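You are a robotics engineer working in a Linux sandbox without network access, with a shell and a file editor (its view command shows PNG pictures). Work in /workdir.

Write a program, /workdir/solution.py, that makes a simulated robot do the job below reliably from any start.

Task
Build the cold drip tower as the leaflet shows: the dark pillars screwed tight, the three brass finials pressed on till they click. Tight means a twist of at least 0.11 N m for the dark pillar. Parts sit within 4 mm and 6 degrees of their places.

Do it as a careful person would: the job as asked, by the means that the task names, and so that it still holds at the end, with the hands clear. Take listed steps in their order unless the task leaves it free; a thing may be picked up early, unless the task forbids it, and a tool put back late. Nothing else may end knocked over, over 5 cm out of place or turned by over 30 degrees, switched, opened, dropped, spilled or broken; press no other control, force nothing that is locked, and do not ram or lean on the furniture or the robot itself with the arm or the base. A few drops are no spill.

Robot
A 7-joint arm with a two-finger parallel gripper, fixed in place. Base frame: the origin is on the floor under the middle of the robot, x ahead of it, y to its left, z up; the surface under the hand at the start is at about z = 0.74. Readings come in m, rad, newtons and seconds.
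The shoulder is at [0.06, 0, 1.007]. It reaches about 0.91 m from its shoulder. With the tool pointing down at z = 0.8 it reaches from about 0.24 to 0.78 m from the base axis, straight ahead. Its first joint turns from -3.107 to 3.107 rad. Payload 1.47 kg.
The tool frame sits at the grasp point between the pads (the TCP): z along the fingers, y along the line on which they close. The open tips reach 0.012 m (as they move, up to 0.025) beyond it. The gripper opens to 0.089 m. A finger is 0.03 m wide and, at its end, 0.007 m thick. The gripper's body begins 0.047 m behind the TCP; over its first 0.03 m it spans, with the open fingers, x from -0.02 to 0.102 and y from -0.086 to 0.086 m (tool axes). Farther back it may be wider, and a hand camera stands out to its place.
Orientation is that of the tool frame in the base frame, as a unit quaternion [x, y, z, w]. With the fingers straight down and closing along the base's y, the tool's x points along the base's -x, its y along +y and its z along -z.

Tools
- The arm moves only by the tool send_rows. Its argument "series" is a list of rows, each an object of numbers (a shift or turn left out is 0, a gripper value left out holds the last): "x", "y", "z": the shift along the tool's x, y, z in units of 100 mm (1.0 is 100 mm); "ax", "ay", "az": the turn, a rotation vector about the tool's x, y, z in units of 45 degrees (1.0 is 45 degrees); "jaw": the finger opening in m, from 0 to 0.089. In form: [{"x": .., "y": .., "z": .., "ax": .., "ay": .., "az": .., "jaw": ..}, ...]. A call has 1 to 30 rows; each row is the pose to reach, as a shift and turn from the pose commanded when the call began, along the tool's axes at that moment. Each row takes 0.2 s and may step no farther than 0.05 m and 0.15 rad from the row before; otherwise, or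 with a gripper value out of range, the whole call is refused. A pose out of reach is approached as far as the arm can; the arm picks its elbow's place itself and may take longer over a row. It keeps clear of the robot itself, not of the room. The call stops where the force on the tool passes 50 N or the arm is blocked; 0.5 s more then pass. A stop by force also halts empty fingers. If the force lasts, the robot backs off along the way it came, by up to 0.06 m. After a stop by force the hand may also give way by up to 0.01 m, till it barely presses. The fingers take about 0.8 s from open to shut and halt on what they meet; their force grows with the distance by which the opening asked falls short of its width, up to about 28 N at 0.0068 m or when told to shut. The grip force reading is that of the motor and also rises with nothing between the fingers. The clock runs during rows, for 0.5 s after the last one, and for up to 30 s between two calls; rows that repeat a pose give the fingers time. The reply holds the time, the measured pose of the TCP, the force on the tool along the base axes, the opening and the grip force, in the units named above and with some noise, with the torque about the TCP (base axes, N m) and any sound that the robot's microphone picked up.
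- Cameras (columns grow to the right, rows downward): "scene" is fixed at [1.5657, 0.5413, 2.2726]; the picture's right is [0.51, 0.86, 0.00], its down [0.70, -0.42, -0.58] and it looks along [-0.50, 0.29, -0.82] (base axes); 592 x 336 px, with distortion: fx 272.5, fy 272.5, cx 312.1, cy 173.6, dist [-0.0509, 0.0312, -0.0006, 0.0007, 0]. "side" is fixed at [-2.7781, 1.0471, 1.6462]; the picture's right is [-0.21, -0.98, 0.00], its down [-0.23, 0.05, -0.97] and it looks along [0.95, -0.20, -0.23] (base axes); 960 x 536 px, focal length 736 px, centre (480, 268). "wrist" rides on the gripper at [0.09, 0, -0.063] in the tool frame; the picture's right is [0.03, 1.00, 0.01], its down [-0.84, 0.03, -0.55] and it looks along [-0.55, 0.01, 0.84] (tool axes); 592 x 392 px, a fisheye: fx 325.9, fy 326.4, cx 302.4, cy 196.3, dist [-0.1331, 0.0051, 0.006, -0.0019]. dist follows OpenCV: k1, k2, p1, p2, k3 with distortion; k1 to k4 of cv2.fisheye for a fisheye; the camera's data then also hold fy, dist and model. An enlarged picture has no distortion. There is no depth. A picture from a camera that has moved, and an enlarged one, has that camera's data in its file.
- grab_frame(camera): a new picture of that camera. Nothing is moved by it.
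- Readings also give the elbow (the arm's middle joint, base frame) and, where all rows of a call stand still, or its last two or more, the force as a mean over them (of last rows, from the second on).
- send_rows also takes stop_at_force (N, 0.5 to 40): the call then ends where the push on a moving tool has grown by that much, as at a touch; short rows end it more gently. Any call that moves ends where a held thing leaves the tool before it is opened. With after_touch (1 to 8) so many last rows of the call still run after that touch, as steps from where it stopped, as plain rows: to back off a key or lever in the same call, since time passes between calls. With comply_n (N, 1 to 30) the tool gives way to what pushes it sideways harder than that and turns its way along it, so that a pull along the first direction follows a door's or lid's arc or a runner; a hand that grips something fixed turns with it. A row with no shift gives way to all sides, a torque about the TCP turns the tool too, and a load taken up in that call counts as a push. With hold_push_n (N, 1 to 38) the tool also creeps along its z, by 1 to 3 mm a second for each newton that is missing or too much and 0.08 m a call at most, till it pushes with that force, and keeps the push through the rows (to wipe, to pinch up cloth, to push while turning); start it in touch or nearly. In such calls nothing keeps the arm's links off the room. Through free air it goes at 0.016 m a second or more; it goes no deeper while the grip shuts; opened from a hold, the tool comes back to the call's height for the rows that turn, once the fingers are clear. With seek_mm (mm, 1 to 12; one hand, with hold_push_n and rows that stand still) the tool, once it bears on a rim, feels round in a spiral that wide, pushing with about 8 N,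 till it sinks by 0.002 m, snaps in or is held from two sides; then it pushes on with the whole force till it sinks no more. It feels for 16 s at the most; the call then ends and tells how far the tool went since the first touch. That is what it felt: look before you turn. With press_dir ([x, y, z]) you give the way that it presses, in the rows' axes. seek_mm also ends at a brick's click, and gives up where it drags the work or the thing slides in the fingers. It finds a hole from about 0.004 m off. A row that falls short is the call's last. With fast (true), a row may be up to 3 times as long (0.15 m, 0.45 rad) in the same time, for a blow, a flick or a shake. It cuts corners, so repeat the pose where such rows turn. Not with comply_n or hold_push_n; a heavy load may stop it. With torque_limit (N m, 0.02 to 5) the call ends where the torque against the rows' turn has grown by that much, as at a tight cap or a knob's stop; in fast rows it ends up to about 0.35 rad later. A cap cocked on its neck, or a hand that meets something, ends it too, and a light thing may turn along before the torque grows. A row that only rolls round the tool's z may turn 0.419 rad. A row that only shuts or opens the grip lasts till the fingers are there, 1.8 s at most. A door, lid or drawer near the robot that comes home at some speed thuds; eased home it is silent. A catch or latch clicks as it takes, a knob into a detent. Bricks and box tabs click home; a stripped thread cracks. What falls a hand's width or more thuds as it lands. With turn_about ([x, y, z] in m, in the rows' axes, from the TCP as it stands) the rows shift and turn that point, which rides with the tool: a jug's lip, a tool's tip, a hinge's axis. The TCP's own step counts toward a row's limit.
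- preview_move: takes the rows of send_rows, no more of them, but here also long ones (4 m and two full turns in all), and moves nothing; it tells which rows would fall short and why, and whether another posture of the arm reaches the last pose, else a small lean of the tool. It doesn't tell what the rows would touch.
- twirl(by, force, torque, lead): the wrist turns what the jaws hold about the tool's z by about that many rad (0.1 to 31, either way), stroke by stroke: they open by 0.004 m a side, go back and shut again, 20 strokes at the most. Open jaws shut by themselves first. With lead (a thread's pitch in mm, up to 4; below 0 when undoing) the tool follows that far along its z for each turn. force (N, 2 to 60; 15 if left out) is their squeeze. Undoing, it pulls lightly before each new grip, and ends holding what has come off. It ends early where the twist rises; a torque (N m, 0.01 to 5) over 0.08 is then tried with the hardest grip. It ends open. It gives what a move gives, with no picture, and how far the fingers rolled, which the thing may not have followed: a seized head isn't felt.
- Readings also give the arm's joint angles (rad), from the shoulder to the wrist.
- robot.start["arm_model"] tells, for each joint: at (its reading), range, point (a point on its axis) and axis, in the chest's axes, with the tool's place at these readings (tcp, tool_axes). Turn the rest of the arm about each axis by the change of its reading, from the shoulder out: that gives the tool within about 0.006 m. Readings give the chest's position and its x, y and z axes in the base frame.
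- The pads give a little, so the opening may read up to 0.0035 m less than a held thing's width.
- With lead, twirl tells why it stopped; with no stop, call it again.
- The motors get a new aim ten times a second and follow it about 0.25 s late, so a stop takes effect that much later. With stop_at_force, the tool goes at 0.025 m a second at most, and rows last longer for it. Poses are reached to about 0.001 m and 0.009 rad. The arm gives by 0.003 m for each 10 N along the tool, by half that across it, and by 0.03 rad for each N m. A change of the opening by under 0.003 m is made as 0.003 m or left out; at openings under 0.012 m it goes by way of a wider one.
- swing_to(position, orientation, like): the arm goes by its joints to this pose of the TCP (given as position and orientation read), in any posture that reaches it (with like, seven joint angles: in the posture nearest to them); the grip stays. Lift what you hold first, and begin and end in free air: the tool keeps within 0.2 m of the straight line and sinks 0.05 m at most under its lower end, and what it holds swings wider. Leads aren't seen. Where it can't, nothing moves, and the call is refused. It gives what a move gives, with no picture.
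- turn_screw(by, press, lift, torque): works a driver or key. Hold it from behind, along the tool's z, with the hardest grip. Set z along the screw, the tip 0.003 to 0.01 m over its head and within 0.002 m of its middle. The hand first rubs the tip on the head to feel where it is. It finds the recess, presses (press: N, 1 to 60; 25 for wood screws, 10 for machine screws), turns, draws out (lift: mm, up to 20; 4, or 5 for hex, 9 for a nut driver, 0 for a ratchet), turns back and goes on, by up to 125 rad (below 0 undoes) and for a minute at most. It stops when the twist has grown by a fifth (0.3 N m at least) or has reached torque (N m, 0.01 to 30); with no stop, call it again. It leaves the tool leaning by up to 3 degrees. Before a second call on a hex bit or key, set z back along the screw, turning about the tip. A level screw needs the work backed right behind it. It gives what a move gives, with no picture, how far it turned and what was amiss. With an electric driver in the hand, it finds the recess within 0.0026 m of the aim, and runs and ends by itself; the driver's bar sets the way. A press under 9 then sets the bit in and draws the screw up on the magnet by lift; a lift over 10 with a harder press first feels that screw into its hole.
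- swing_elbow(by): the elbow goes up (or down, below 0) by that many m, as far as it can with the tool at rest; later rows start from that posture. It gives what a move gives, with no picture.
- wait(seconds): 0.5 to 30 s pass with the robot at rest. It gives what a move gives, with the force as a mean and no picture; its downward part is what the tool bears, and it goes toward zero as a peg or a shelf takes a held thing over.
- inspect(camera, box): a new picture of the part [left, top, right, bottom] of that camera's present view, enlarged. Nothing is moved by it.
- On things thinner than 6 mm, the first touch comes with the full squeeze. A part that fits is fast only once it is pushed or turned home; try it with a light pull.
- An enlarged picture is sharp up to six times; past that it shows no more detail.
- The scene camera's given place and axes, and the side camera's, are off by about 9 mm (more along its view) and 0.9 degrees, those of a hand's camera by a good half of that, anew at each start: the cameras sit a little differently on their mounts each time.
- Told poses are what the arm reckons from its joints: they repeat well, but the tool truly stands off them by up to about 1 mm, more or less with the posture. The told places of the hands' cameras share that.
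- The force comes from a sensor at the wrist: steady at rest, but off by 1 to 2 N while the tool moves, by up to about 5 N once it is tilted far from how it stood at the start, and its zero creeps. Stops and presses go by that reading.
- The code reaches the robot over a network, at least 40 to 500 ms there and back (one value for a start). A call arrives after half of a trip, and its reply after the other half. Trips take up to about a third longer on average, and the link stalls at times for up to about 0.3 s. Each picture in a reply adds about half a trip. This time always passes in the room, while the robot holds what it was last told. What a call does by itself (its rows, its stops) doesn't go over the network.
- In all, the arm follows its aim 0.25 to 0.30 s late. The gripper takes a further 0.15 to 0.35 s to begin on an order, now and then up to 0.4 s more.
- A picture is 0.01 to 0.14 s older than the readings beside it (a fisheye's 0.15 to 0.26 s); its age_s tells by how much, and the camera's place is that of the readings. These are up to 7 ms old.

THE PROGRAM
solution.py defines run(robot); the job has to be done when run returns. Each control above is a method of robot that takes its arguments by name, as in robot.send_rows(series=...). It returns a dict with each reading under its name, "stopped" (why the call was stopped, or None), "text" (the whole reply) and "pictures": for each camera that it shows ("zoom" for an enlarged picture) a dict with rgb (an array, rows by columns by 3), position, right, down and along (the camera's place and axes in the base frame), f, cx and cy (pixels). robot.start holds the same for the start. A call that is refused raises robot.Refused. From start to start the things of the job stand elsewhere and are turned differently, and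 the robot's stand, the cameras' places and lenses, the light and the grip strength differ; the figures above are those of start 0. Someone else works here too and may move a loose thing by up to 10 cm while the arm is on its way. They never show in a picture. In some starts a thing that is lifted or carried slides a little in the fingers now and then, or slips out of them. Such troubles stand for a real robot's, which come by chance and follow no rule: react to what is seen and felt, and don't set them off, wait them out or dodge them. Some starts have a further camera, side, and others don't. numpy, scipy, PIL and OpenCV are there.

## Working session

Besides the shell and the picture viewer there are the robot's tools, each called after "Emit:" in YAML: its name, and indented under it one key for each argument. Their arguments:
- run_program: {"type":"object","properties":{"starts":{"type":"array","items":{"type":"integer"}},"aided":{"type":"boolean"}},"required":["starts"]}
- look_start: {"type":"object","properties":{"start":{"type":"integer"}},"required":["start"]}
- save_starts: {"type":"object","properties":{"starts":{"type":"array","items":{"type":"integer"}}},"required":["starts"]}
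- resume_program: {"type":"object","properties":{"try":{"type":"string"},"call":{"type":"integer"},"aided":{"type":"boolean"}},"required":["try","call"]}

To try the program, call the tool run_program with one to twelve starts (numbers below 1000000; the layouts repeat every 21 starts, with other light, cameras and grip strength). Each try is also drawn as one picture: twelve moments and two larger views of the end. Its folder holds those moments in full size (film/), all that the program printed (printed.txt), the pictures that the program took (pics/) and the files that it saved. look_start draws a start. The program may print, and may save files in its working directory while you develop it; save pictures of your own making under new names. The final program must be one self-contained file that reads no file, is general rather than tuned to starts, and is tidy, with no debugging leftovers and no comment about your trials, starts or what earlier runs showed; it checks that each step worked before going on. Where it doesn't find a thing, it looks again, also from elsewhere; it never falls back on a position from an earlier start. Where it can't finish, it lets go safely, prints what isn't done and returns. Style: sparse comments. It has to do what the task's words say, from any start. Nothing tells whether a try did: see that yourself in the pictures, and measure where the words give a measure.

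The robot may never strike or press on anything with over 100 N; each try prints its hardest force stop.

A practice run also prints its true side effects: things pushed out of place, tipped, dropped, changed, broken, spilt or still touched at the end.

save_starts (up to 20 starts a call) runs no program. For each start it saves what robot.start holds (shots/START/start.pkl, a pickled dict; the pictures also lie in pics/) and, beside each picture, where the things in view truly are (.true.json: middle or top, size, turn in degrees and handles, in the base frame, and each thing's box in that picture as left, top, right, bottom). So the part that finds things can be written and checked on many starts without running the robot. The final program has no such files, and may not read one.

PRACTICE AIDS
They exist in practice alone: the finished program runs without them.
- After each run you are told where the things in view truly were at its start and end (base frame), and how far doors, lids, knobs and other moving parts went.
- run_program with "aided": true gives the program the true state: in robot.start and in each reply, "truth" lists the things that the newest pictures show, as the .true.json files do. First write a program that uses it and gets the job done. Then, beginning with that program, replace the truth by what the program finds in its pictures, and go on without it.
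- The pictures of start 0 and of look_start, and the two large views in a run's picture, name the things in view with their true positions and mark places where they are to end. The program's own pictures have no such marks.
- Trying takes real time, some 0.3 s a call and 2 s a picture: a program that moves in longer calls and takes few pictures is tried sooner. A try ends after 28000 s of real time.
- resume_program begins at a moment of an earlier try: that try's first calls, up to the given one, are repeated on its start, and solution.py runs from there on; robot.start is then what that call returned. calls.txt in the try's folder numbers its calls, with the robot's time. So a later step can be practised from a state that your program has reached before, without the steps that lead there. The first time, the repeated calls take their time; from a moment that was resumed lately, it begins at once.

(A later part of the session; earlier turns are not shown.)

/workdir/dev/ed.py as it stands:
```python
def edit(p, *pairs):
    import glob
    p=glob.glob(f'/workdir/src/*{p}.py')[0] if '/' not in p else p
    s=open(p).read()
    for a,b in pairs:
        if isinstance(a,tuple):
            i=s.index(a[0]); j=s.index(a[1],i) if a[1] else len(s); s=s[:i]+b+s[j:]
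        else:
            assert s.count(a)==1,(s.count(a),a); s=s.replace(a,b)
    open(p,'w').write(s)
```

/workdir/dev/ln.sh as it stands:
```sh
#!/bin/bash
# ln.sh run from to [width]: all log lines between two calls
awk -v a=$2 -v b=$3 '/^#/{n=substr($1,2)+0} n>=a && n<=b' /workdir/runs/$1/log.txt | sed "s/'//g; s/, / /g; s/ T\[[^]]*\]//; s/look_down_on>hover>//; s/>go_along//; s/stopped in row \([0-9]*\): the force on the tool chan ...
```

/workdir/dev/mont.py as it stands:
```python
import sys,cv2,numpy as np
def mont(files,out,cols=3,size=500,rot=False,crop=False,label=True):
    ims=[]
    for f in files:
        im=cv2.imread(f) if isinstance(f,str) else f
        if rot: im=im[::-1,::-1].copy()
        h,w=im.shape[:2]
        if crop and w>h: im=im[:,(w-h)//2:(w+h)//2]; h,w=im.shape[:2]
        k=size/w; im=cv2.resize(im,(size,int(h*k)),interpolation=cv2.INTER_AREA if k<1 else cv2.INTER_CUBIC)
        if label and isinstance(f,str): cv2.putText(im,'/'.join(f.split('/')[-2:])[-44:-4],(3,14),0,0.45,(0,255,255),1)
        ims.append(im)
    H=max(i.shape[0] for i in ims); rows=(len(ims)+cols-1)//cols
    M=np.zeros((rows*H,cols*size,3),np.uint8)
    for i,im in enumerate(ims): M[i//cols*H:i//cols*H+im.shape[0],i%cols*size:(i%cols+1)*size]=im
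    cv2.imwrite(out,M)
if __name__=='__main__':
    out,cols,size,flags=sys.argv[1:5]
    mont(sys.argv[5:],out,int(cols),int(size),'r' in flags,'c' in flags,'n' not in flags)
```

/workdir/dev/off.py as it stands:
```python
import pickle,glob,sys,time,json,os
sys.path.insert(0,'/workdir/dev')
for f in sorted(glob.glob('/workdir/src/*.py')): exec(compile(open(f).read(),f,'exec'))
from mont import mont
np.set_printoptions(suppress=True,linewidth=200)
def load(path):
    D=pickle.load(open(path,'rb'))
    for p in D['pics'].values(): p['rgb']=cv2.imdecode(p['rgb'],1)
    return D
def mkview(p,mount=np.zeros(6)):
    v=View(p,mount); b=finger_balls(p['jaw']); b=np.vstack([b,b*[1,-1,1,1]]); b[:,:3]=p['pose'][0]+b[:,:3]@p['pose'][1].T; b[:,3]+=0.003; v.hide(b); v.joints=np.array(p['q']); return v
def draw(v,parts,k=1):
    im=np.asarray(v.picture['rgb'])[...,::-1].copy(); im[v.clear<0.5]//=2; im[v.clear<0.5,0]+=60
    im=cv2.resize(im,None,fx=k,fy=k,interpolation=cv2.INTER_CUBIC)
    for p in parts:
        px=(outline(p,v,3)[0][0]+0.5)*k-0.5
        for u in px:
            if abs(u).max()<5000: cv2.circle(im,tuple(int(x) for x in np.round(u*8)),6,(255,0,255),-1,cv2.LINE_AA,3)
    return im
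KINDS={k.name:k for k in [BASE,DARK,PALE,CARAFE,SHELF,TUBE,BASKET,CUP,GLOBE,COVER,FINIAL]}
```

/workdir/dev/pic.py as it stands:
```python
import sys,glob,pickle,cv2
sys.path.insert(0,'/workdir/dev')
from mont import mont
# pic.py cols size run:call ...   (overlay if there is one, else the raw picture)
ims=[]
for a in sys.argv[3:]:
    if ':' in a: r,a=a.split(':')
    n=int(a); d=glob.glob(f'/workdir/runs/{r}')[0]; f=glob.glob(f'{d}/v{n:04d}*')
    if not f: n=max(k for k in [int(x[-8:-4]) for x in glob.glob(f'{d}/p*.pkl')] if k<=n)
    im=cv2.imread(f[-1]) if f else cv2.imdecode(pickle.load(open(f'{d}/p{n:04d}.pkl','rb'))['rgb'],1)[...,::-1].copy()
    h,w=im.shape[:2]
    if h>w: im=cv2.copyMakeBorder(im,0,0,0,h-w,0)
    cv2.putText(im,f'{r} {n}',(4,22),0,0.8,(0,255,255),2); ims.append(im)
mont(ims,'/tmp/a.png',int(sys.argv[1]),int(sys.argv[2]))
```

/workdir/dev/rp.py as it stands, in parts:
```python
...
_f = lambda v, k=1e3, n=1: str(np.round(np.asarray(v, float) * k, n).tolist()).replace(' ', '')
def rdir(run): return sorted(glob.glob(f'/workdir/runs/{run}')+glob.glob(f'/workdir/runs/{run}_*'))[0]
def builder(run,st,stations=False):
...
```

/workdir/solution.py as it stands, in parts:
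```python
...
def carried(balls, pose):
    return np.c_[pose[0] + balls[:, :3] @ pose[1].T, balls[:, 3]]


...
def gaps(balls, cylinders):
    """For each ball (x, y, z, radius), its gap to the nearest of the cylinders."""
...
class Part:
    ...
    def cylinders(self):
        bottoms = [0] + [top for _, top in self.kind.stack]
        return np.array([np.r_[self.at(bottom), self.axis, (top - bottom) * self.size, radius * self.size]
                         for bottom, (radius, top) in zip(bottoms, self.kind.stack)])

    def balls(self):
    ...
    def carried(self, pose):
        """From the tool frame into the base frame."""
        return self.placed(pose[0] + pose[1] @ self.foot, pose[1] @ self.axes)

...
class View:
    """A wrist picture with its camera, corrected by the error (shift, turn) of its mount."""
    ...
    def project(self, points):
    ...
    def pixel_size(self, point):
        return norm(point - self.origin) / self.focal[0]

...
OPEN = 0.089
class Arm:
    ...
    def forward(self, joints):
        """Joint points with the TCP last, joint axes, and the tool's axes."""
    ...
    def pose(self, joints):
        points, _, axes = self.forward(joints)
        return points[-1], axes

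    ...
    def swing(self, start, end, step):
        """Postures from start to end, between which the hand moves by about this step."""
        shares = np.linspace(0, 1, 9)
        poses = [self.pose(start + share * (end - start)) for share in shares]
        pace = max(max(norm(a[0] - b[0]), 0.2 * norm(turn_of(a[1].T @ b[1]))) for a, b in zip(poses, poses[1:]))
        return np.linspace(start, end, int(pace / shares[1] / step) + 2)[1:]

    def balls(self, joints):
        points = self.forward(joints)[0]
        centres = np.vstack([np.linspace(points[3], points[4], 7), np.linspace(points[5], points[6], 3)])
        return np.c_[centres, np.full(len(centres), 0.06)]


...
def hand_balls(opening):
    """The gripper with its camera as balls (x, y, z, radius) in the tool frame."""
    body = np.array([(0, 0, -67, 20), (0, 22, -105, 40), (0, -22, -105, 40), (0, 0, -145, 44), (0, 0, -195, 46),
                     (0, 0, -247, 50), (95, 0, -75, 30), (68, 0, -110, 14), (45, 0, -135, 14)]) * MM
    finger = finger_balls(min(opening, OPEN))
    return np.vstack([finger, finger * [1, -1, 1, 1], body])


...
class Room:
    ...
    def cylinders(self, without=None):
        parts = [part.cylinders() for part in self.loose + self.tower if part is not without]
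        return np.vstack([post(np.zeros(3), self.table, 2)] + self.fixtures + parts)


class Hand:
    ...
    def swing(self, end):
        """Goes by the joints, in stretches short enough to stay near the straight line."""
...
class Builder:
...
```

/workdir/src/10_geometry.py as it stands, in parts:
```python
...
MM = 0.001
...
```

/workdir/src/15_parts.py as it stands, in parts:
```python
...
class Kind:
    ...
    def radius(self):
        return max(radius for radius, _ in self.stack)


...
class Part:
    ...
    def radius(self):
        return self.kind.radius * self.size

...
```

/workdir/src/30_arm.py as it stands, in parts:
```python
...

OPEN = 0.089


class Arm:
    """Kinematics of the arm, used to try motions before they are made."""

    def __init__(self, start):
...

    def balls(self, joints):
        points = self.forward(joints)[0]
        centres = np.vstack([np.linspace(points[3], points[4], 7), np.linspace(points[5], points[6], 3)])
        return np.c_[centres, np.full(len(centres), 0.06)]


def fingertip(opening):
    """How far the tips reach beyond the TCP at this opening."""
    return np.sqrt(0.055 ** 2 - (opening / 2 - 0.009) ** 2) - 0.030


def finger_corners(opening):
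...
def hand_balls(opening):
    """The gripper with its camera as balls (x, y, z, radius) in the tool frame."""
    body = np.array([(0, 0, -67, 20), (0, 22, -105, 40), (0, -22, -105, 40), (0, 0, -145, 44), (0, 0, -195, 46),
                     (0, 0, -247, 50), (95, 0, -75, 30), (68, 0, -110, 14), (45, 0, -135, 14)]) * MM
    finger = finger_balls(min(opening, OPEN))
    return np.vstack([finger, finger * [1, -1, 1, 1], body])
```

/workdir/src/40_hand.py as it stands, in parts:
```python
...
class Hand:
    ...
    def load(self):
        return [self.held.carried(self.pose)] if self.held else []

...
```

View /workdir/runs/026_start4/film.png

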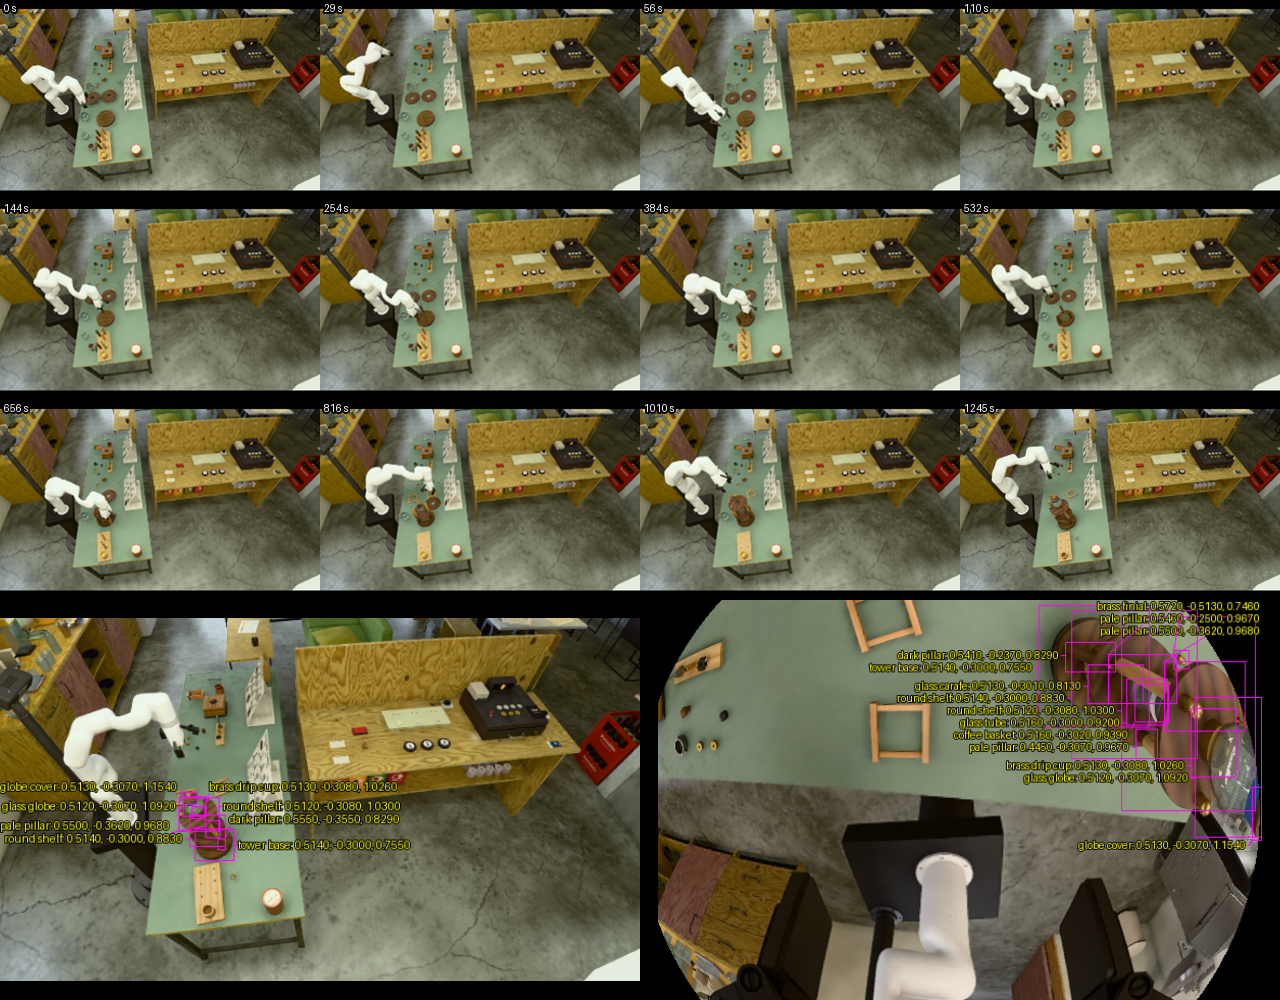

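```bash
cd /workdir && cat > /tmp/t.py <<'E'
exec(open('/workdir/dev/rp.py').read())
b=builder('026_start18',15); h=b.hand; arm=h.arm; cy=b.room.cylinders()
for q in np.linspace([1.4,0.7,-1.6,2.0,-0.9,1.0,1.9],[0.9,0.5,-1.0,2.0,-1.1,1.3,1.9],5):
    p=arm.pose(q); B=np.vstack([carried(hand_balls(0),p),arm.balls(q)]); g=gaps(B,cy); print(_f(p[0],1e3,0),g.argmin(),round(g.min()*1e3),_f(B[g.argmin()],1e3,0),_f(p[1][:,2],1,2))
print([(p.kind.name,_f(p.top,1e3,0)) for p in b.room.tower[-4:]], len(hand_balls(OPEN)))
E
python3 /tmp/t.py; ( cat src/*.py; cat <<'E'

import pickle
def run(robot):
    b = Builder(robot); h = b.hand; out = []
    for q in ([0.3,0,0,1.5,0,1.3,0], [0.3,0,0,1.5,-1.5,1.7,1.9], [1.9,0,0,1.5,1.5,1.7,-1.9], [1.9,0,0,1.5,0,1.3,0]):
        h.swing(np.array(q, float)); P = h.arm.forward(h.joints)[0]
        for cam in ('scene', 'side'):
            v = View(robot.start['pictures'][cam], np.zeros(6)); u = v.project(P[2:]); m = 0.12 / v.pixel_size(P[4])
            out.append((robot.inspect(camera=cam, box=np.r_[u.min(0) - m, u.max(0) + m].tolist())['pictures']['zoom'], h.joints))
    pickle.dump(out, open('arm.pkl', 'wb')); pickle.dump(dict(robot.start), open('start.pkl', 'wb'))
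E
) > solution.py
```

```text
[567.0,-172.0,1135.0] 0 94 [565.0,-191.0,1121.0,4.0] [0.09,-0.99,-0.11]
[560.0,-191.0,1096.0] 13 53 [563.0,-210.0,1082.0,4.0] [0.02,-0.99,-0.11]
[551.0,-206.0,1064.0] 13 21 [552.0,-224.0,1050.0,4.0] [-0.04,-0.99,-0.12]
[543.0,-216.0,1040.0] 20 0 [549.0,-207.0,1031.0,8.0] [-0.09,-0.99,-0.12]
[535.0,-223.0,1025.0] 23 -7 [551.0,-201.0,1023.0,15.0] [-0.12,-0.99,-0.12]
[('round shelf', '[495.0,-209.0,1002.0]'), ('brass finial', '[472.0,-154.0,1025.0]'), ('brass finial', '[459.0,-258.0,1025.0]'), ('brass finial', '[556.0,-217.0,1025.0]')] 35
```

Emit:
run_program:
  starts: [0]
  aided: true

```text
start 0: the program ran to its end; ended at 22 s after 16 calls; force stops 0; side effects: none; picture: runs/027_start0/film.png
truly, at the start (base frame, m): tower base middle [0.337, 0.348, 0.757], turned -113.0 degrees; glass carafe middle [-0.123, 0.547, 0.784], turned 74.0 degrees; round shelf middle [0.09, 0.398, 0.759], turned -10.0 degrees; round shelf middle [0.239, 0.595, 0.759], turned 16.0 degrees; glass tube middle [0.435, 0.212, 0.78], turned 79.0 degrees; coffee basket middle [0.553, 0.114, 0.773], turned -125.0 degrees; pale pillar middle [0.534, 0.349, 0.83], turned -130.0 degrees; pale pillar middle [0.572, 0.285, 0.83], turned 84.0 degrees; pale pillar middle [0.612, 0.255, 0.83], turned 25.0 degrees; brass drip cup middle [0.669, 0.214, 0.786], turned -3.0 degrees; glass globe middle [0.616, 0.046, 0.789], turned 121.0 degrees; globe cover middle [-0.03, 0.424, 0.756], turned 100.0 degrees; dark pillar middle [0.492, 0.286, 0.816], turned -107.0 degrees; dark pillar middle [0.541, 0.257, 0.816], turned 3.0 degrees; dark pillar middle [0.59, 0.228, 0.816], turned -109.0 degrees; pillar board middle [0.592, 0.26, 0.767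], turned -31.0 degrees
truly, at the end (base frame, m): tower base middle [0.337, 0.348, 0.757], turned -113.0 degrees; glass carafe middle [-0.123, 0.547, 0.784], turned 74.0 degrees; round shelf middle [0.09, 0.398, 0.759], turned -10.0 degrees; round shelf middle [0.239, 0.595, 0.759], turned 16.0 degrees; glass tube middle [0.435, 0.212, 0.78], turned 79.0 degrees; coffee basket middle [0.553, 0.114, 0.773], turned -125.0 degrees; pale pillar middle [0.534, 0.349, 0.83], turned -130.0 degrees; pale pillar middle [0.572, 0.285, 0.83], turned 84.0 degrees; pale pillar middle [0.612, 0.255, 0.83], turned 25.0 degrees; brass drip cup middle [0.669, 0.214, 0.786], turned -3.0 degrees; glass globe middle [0.616, 0.046, 0.789], turned 121.0 degrees; globe cover middle [-0.03, 0.424, 0.756], turned 100.0 degrees; dark pillar middle [0.492, 0.286, 0.816], turned -107.0 degrees; dark pillar middle [0.541, 0.257, 0.816], turned 3.0 degrees; dark pillar middle [0.59, 0.228, 0.816], turned -109.0 degrees; brass finial middle [-0.041, 0.678, 0.749], turned -73.0 degrees
```

```bash
cd /workdir && cat > /tmp/t2.py <<'E'
exec(open('/workdir/dev/rp.py').read())
d=rdir('027_start0'); arm=Arm(pickle.load(open(d+'/start.pkl','rb'))); ims=[]
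for p,q in pickle.load(open(d+'/arm.pkl','rb')):
    v=View(p,np.zeros(6)); im=np.asarray(p['rgb'])[...,::-1].copy()
    for B in np.vstack([arm.balls(q),carried(hand_balls(OPEN)[-9:],arm.pose(q))]):
        cv2.circle(im,tuple(int(x) for x in v.project(B[:3])),int(B[3]/v.pixel_size(B[:3])),(255,0,255),1,cv2.LINE_AA)
    cv2.circle(im,tuple(int(x) for x in v.project(arm.pose(q)[0])),4,(0,255,255),-1)
    ims.append(im)
mont(ims,'/tmp/a.png',4,480)
E
python3 /tmp/t2.py
```

```text
(no output)
```

View /tmp/a.png

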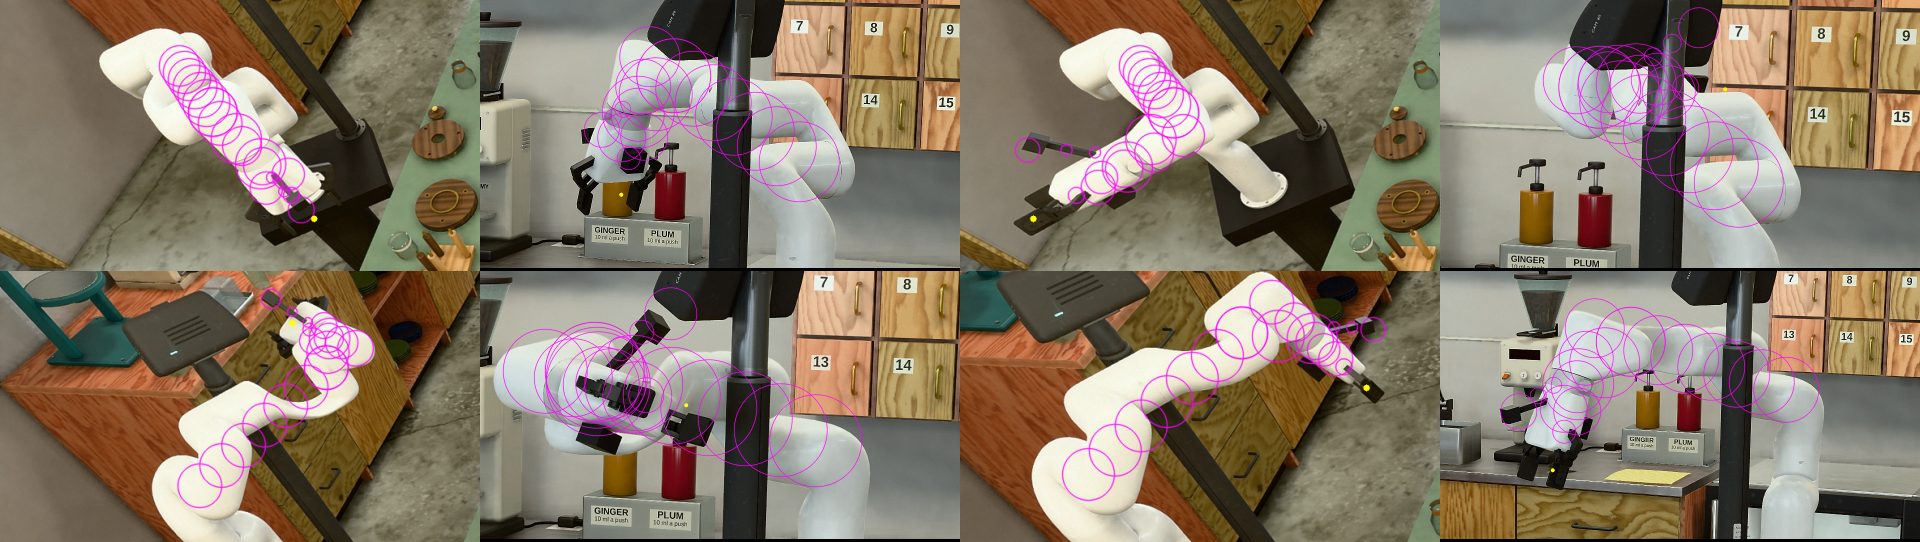

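```bash
cd /workdir && sed -i "s/^mont.*/mont([ims[k] for k in (2,4,5,6)],'\/tmp\/a.png',2,800)/" /tmp/t2.py && cat > /tmp/e.py <<'E'
exec(open('/workdir/dev/ed.py').read())
edit('arm',(("    def balls(self, joints):","def fingertip"),'''    def balls(self, joints):
        """The forearm and the wrist, which bulge sideways along the axes of their joints."""
        points, axes, _ = self.forward(joints)
        forearm = [(back, 0, 0) for back in range(0, 360, 60)] + [(300, 60, 0), (360, 70, 0)]
        forearm += [(0, 0, 75), (60, 0, 75), (120, 0, 45)]
        centres = points[5] + np.array(forearm) * MM @ [-axes[4], axes[3], axes[5]]
        centres = np.vstack([centres, points[3], points[6], points[6] - 0.08 * axes[6]])
        return np.c_[centres, np.full(len(centres), 0.055)]


'''))
E
python3 /tmp/e.py; python3 /tmp/t2.py
```

```text
(no output)
```

View /tmp/a.png

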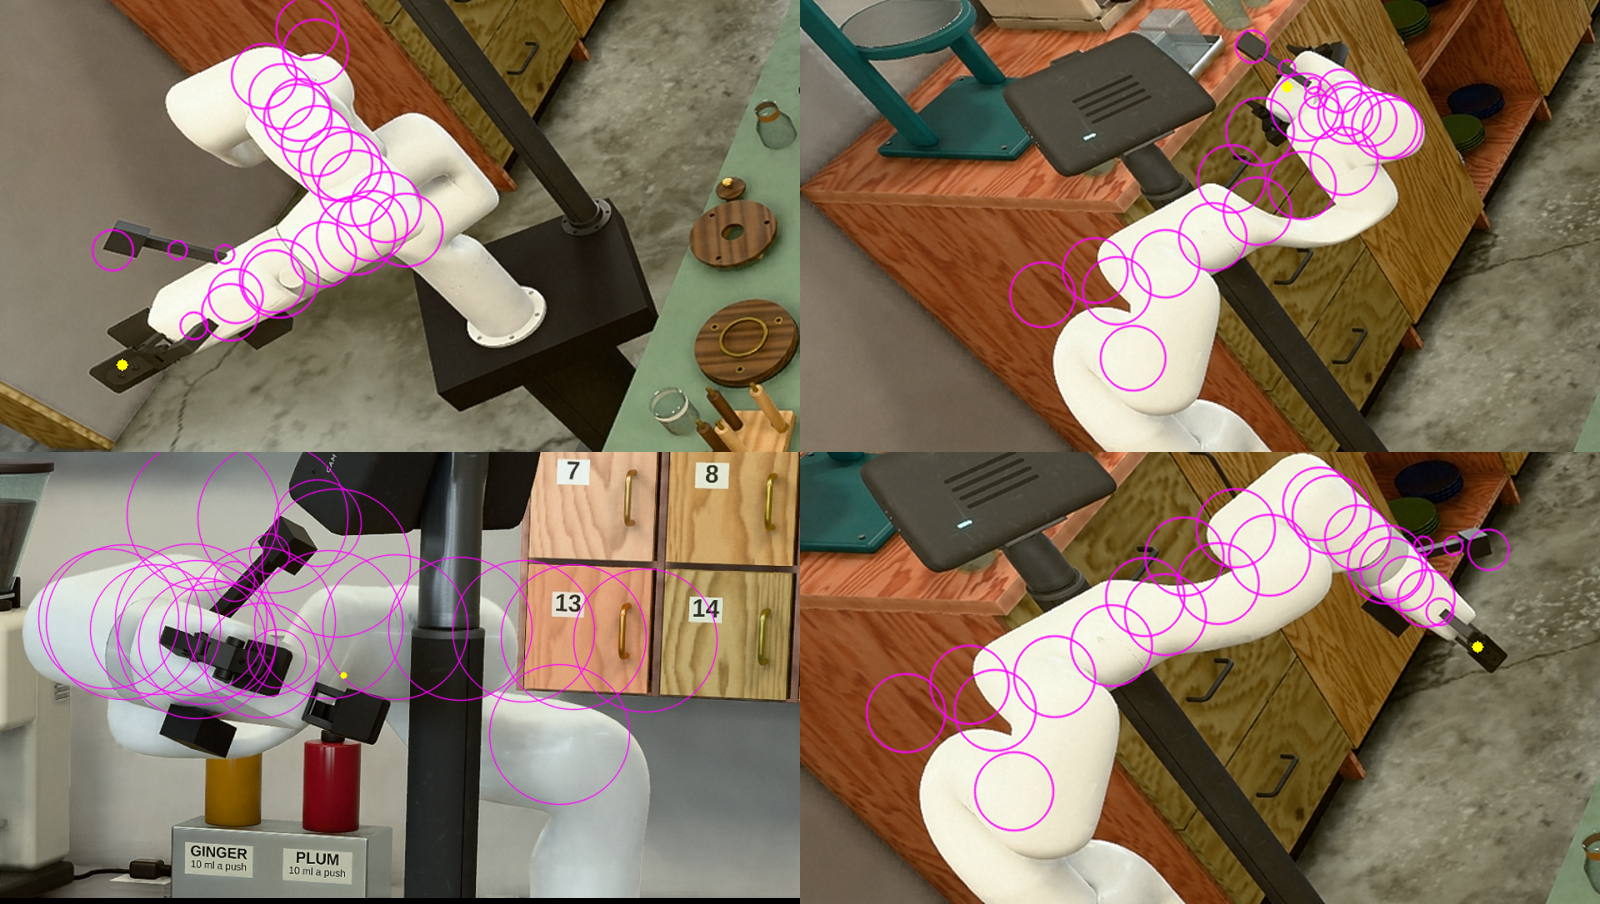

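```bash
cd /workdir && cat > /tmp/e.py <<'E'
exec(open('/workdir/dev/ed.py').read())
edit('arm',(("    def balls(self, joints):","def fingertip"),'''    def balls(self, joints):
        """The forearm and the wrist, which bulge sideways along the axes of their joints."""
        points, axes, _ = self.forward(joints)
        frame = np.array([-axes[4], axes[3], axes[5], np.cross(axes[6], axes[5]), axes[6]])
        return np.c_[points[5] + LINKS[:, :5] @ frame, LINKS[:, 5]]


'''),("OPEN = 0.089\n","""OPEN = 0.089
# Balls about the wrist: back along the forearm, along the elbow's axis, along the wrist's, to the tool's, along that; radius.
LINKS = MM * np.array([(0, 0, 0, 0, 0, 52), (0, 0, -65, 0, 0, 50), (60, 0, -75, 0, 0, 42), (115, 0, -55, 0, 0, 42),
                       (160, 0, -5, 0, 0, 50), (215, 0, 0, 0, 0, 50), (280, 0, 0, 0, 0, 58), (290, -70, 0, 0, 0, 65),
                       (0, 0, 70, 0, 0, 54), (0, 0, 65, 65, 0, 52), (0, 0, 0, 76, 0, 52), (0, 0, 0, 76, 50, 50)])
"""),("(45, 0, -135, 14)])","(45, 0, -135, 14),\n                     (-55, 0, -125, 22), (-55, 0, -150, 22)])"))
E
python3 /tmp/e.py; sed -i 's/\[-9:\]/[-11:]/; s/(2,4,5,6)\],.\/tmp\/a.png.,2,800/(0,1,2,4,5,6)],"\/tmp\/a.png",3,640/' /tmp/t2.py; python3 /tmp/t2.py
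```

```text
(no output)
```

View /tmp/a.png

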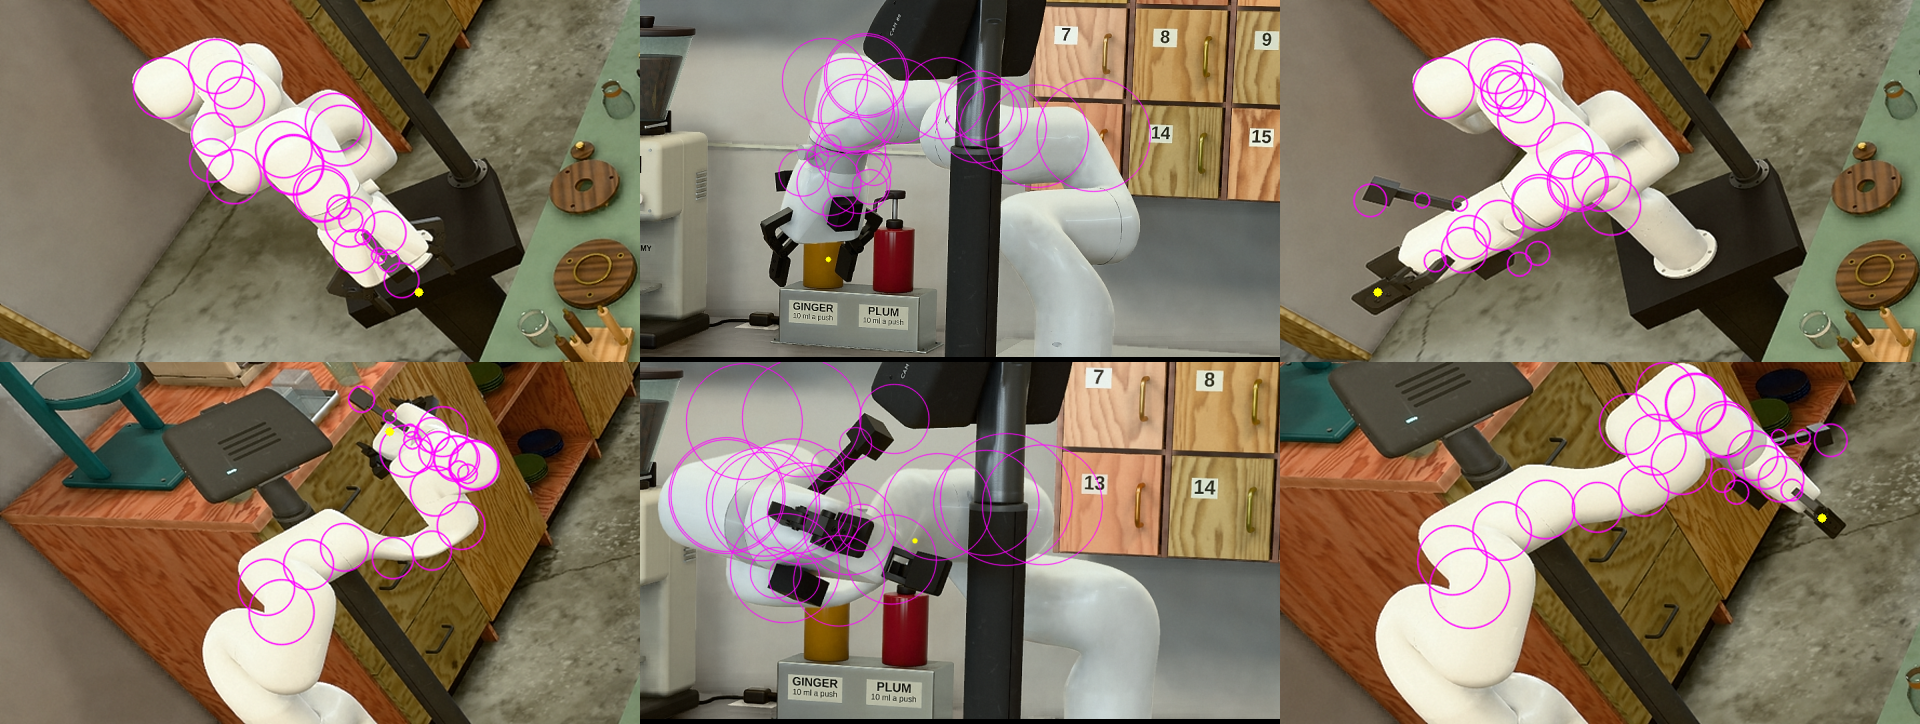

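```bash
cd /workdir && dev/ln.sh 026_start15 421 425 150; dev/ln.sh 026_start15 463 467 150;  dev/ln.sh 026_start15 499 504 150; grep strays runs/026_start15/log.txt; dev/ln.sh 026_start18 326 329 150; dev/ln.sh 026_start4 305 309 150; python3 dev/pic.py 4 450 026_start15:483 485 487 489 496 504 536 577
```

```text
#421 980s fetch>pick>grasp>feel 7 {4} p[580.6,-340.8,832.8] F[0.1,0.1,-0.1] w70.0 q[-0.5,0.7,-0.0,1.5,0.0,1.0,0.1] 
#422 982s fetch>pick>grasp>grip 2  p[580.4,-341.0,832.9] F[-0.0,0.2,-0.1] w53.6 q[-0.5,0.7,-0.0,1.5,0.0,1.0,0.1] 
#423 984s fetch>pick>feel 8 {8} p[580.5,-341.3,863.2] F[0.0,0.4,-2.1] w53.6 q[-0.5,0.6,-0.0,1.5,0.0,1.0,0.1] 
#424 986s put>bring>hover>travel 15  p[537.9,-324.3,908.7] F[-0.1,0.1,-0.3] w13.7 q[-0.5,0.4,-0.1,1.7,0.0,1.1,0.1] stopped in row 4: the held thing le
  send_rows 424  [-0.1,0.1,-0.3] stopped in row 4: the held thing left the tool; the commanded pose is now the measured one
  TROUBLE 424 the brass drip cup slipped from the fingers
  SLIP 424 cup h 101 d 362 w 14
#425 987s recover>still_holding>grip 2  p[537.9,-324.2,908.6] F[-0.0,0.3,-0.3] w0.0 q[-0.5,0.4,-0.1,1.7,0.0,1.1,0.1] 
#463 1069s fetch>pick>grasp>feel 7 {4} p[580.3,-340.3,832.5] F[0.0,0.2,-0.2] w70.0 q[-0.6,0.6,-0.0,1.5,0.0,1.0,0.1] 
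#464 1071s fetch>pick>grasp>grip 2  p[580.4,-340.4,832.9] F[-0.1,0.3,-0.1] w52.4 q[-0.6,0.6,-0.0,1.5,0.0,1.0,0.1] 
#465 1073s fetch>pick>feel 8 {8} p[580.2,-339.7,862.6] F[-0.1,0.4,-2.5] w52.4 q[-0.6,0.6,-0.0,1.5,0.0,1.0,0.1] 
#466 1076s put>bring>hover>travel 15  p[517.7,-296.8,867.4] F[-0.1,0.1,-0.3] w42.5 q[-0.6,0.4,-0.0,1.9,0.0,0.9,0.1] stopped in row 7: the held thing l
  send_rows 466  [-0.1,0.1,-0.3] stopped in row 7: the held thing left the tool; the commanded pose is now the measured one
  TROUBLE 466 the brass drip cup slipped from the fingers
  SLIP 466 cup h 60 d 330 w 42
#467 1077s recover>still_holding>grip 2  p[517.5,-296.8,867.0] F[-0.0,0.3,-0.3] w0.0 q[-0.6,0.4,-0.0,1.9,0.0,0.9,0.1] 
#499 1134s fetch>pick>grasp>settle 2 {5} p[479.5,-313.2,839.5] F[0.0,0.2,-0.5] w70.0 q[-0.6,0.3,-0.0,2.0,0.0,0.8,-0.6] 
#500 1138s fetch>pick>grasp>feel 18 {4} p[479.5,-313.1,775.4] F[0.1,0.1,-0.3] w70.0 q[-0.6,0.5,-0.0,2.0,0.0,0.7,-0.6] 
#501 1141s fetch>pick>grasp>grip 2  p[479.4,-313.0,775.4] F[0.0,0.2,-0.2] w54.0 q[-0.6,0.5,-0.0,2.0,0.0,0.7,-0.6] 
#502 1144s fetch>pick>feel 8 {8} p[479.4,-312.7,805.9] F[0.0,0.4,-2.5] w54.0 q[-0.6,0.4,-0.0,2.0,0.0,0.7,-0.6] 
#503 1149s fetch>pick>lay_down>bring>hover>travel 21  p[474.9,-287.4,831.1] F[0.8,1.5,-1.9] w54.0 q[-1.1,0.3,0.3,2.5,2.1,0.9,-2.8] 
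  held 504 cup 0.58 foot moved [-38.8,-0.3,17.2] turned [0.0,0.03,0.0]
  strays 438 [(0.55, '[580.0,-343.0,788.0]', 177), (0.61, '[587.0,-193.0,756.0]', 91), (0.6, '[570.0,-250.0,757.0]', 90), (0.7, '[610.0,-119.0,759.0]', 93), (0.71, '[610.0,-119.0,754.0]', 92), (0.58, '[570.0,-250.0,759.0]', 91)]
  strays 481 [(0.82, '[491.0,-318.0,775.0]', 138), (0.76, '[584.0,-347.0,771.0]', 14), (0.57, '[561.0,-280.0,755.0]', 89), (0.81, '[492.0,-318.0,774.0]', 137), (0.58, '[533.0,-181.0,777.0]', 87), (0.69, '[408.0,-51.0,782.0]', 113)]
#326 808s fetch>pick>grasp>grip 2  p[589.9,35.3,773.2] F[-0.4,0.1,-0.0] w63.2 q[0.1,0.4,0.0,2.2,0.0,0.4,0.0] 
#327 810s fetch>pick>feel 7 {8} p[584.7,33.6,802.6] F[-0.3,0.5,-1.1] w63.2 q[0.1,0.3,0.0,2.2,0.0,0.5,0.0] 
#328 812s put>bring>hover>travel 9  p[594.8,-11.4,853.1] F[-0.8,0.3,-0.4] w24.4 q[0.0,0.3,-0.0,2.1,0.0,0.6,0.0] stopped in row 5: the held thing left 
  send_rows 328  [-0.8,0.3,-0.4] stopped in row 5: the held thing left the tool; the commanded pose is now the measured one
  TROUBLE 328 the round shelf slipped from the fingers
  SLIP 328 shelf h 80 d 182 w 24
#329 813s recover>still_holding>grip 2  p[594.7,-11.4,853.2] F[-0.4,0.4,-0.0] w0.0 q[0.0,0.3,-0.0,2.1,0.0,0.6,0.0] 
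#305 774s fetch>pick>grasp>grip 2  p[579.3,67.3,770.7] F[-0.3,-0.3,0.6] w69.3 q[0.1,0.5,0.0,2.0,-0.0,0.7,0.1] 
#306 776s fetch>pick>feel 7 {8} p[579.9,67.0,800.6] F[-0.4,-0.1,-1.4] w69.3 q[0.1,0.4,0.0,2.0,-0.0,0.7,0.1] 
#307 780s put>bring>hover>travel 8  p[628.9,-52.7,808.2] F[-0.3,-0.2,-1.3] w69.3 q[-0.0,0.5,-0.1,1.8,0.0,0.8,0.0] 
#308 783s put>bring>hover>travel 25  p[628.7,-53.7,1106.0] F[-0.1,-0.1,-0.1] w13.5 q[-0.0,0.4,-0.1,1.1,0.0,1.6,0.0] heard: thud stopped in row 13: the
  send_rows 308  [-0.1,-0.1,-0.1] heard: thud stopped in row 13: the held thing left the tool; the commanded pose is now the measured one
  TROUBLE 308 the round shelf slipped from the fingers
  SLIP 308 shelf h 349 d 196 w 14
#309 784s recover>still_holding>grip 2  p[628.6,-53.7,1105.8] F[-0.3,-0.1,0.1] w0.0 q[-0.0,0.4,-0.1,1.1,0.0,1.6,0.0] 
```

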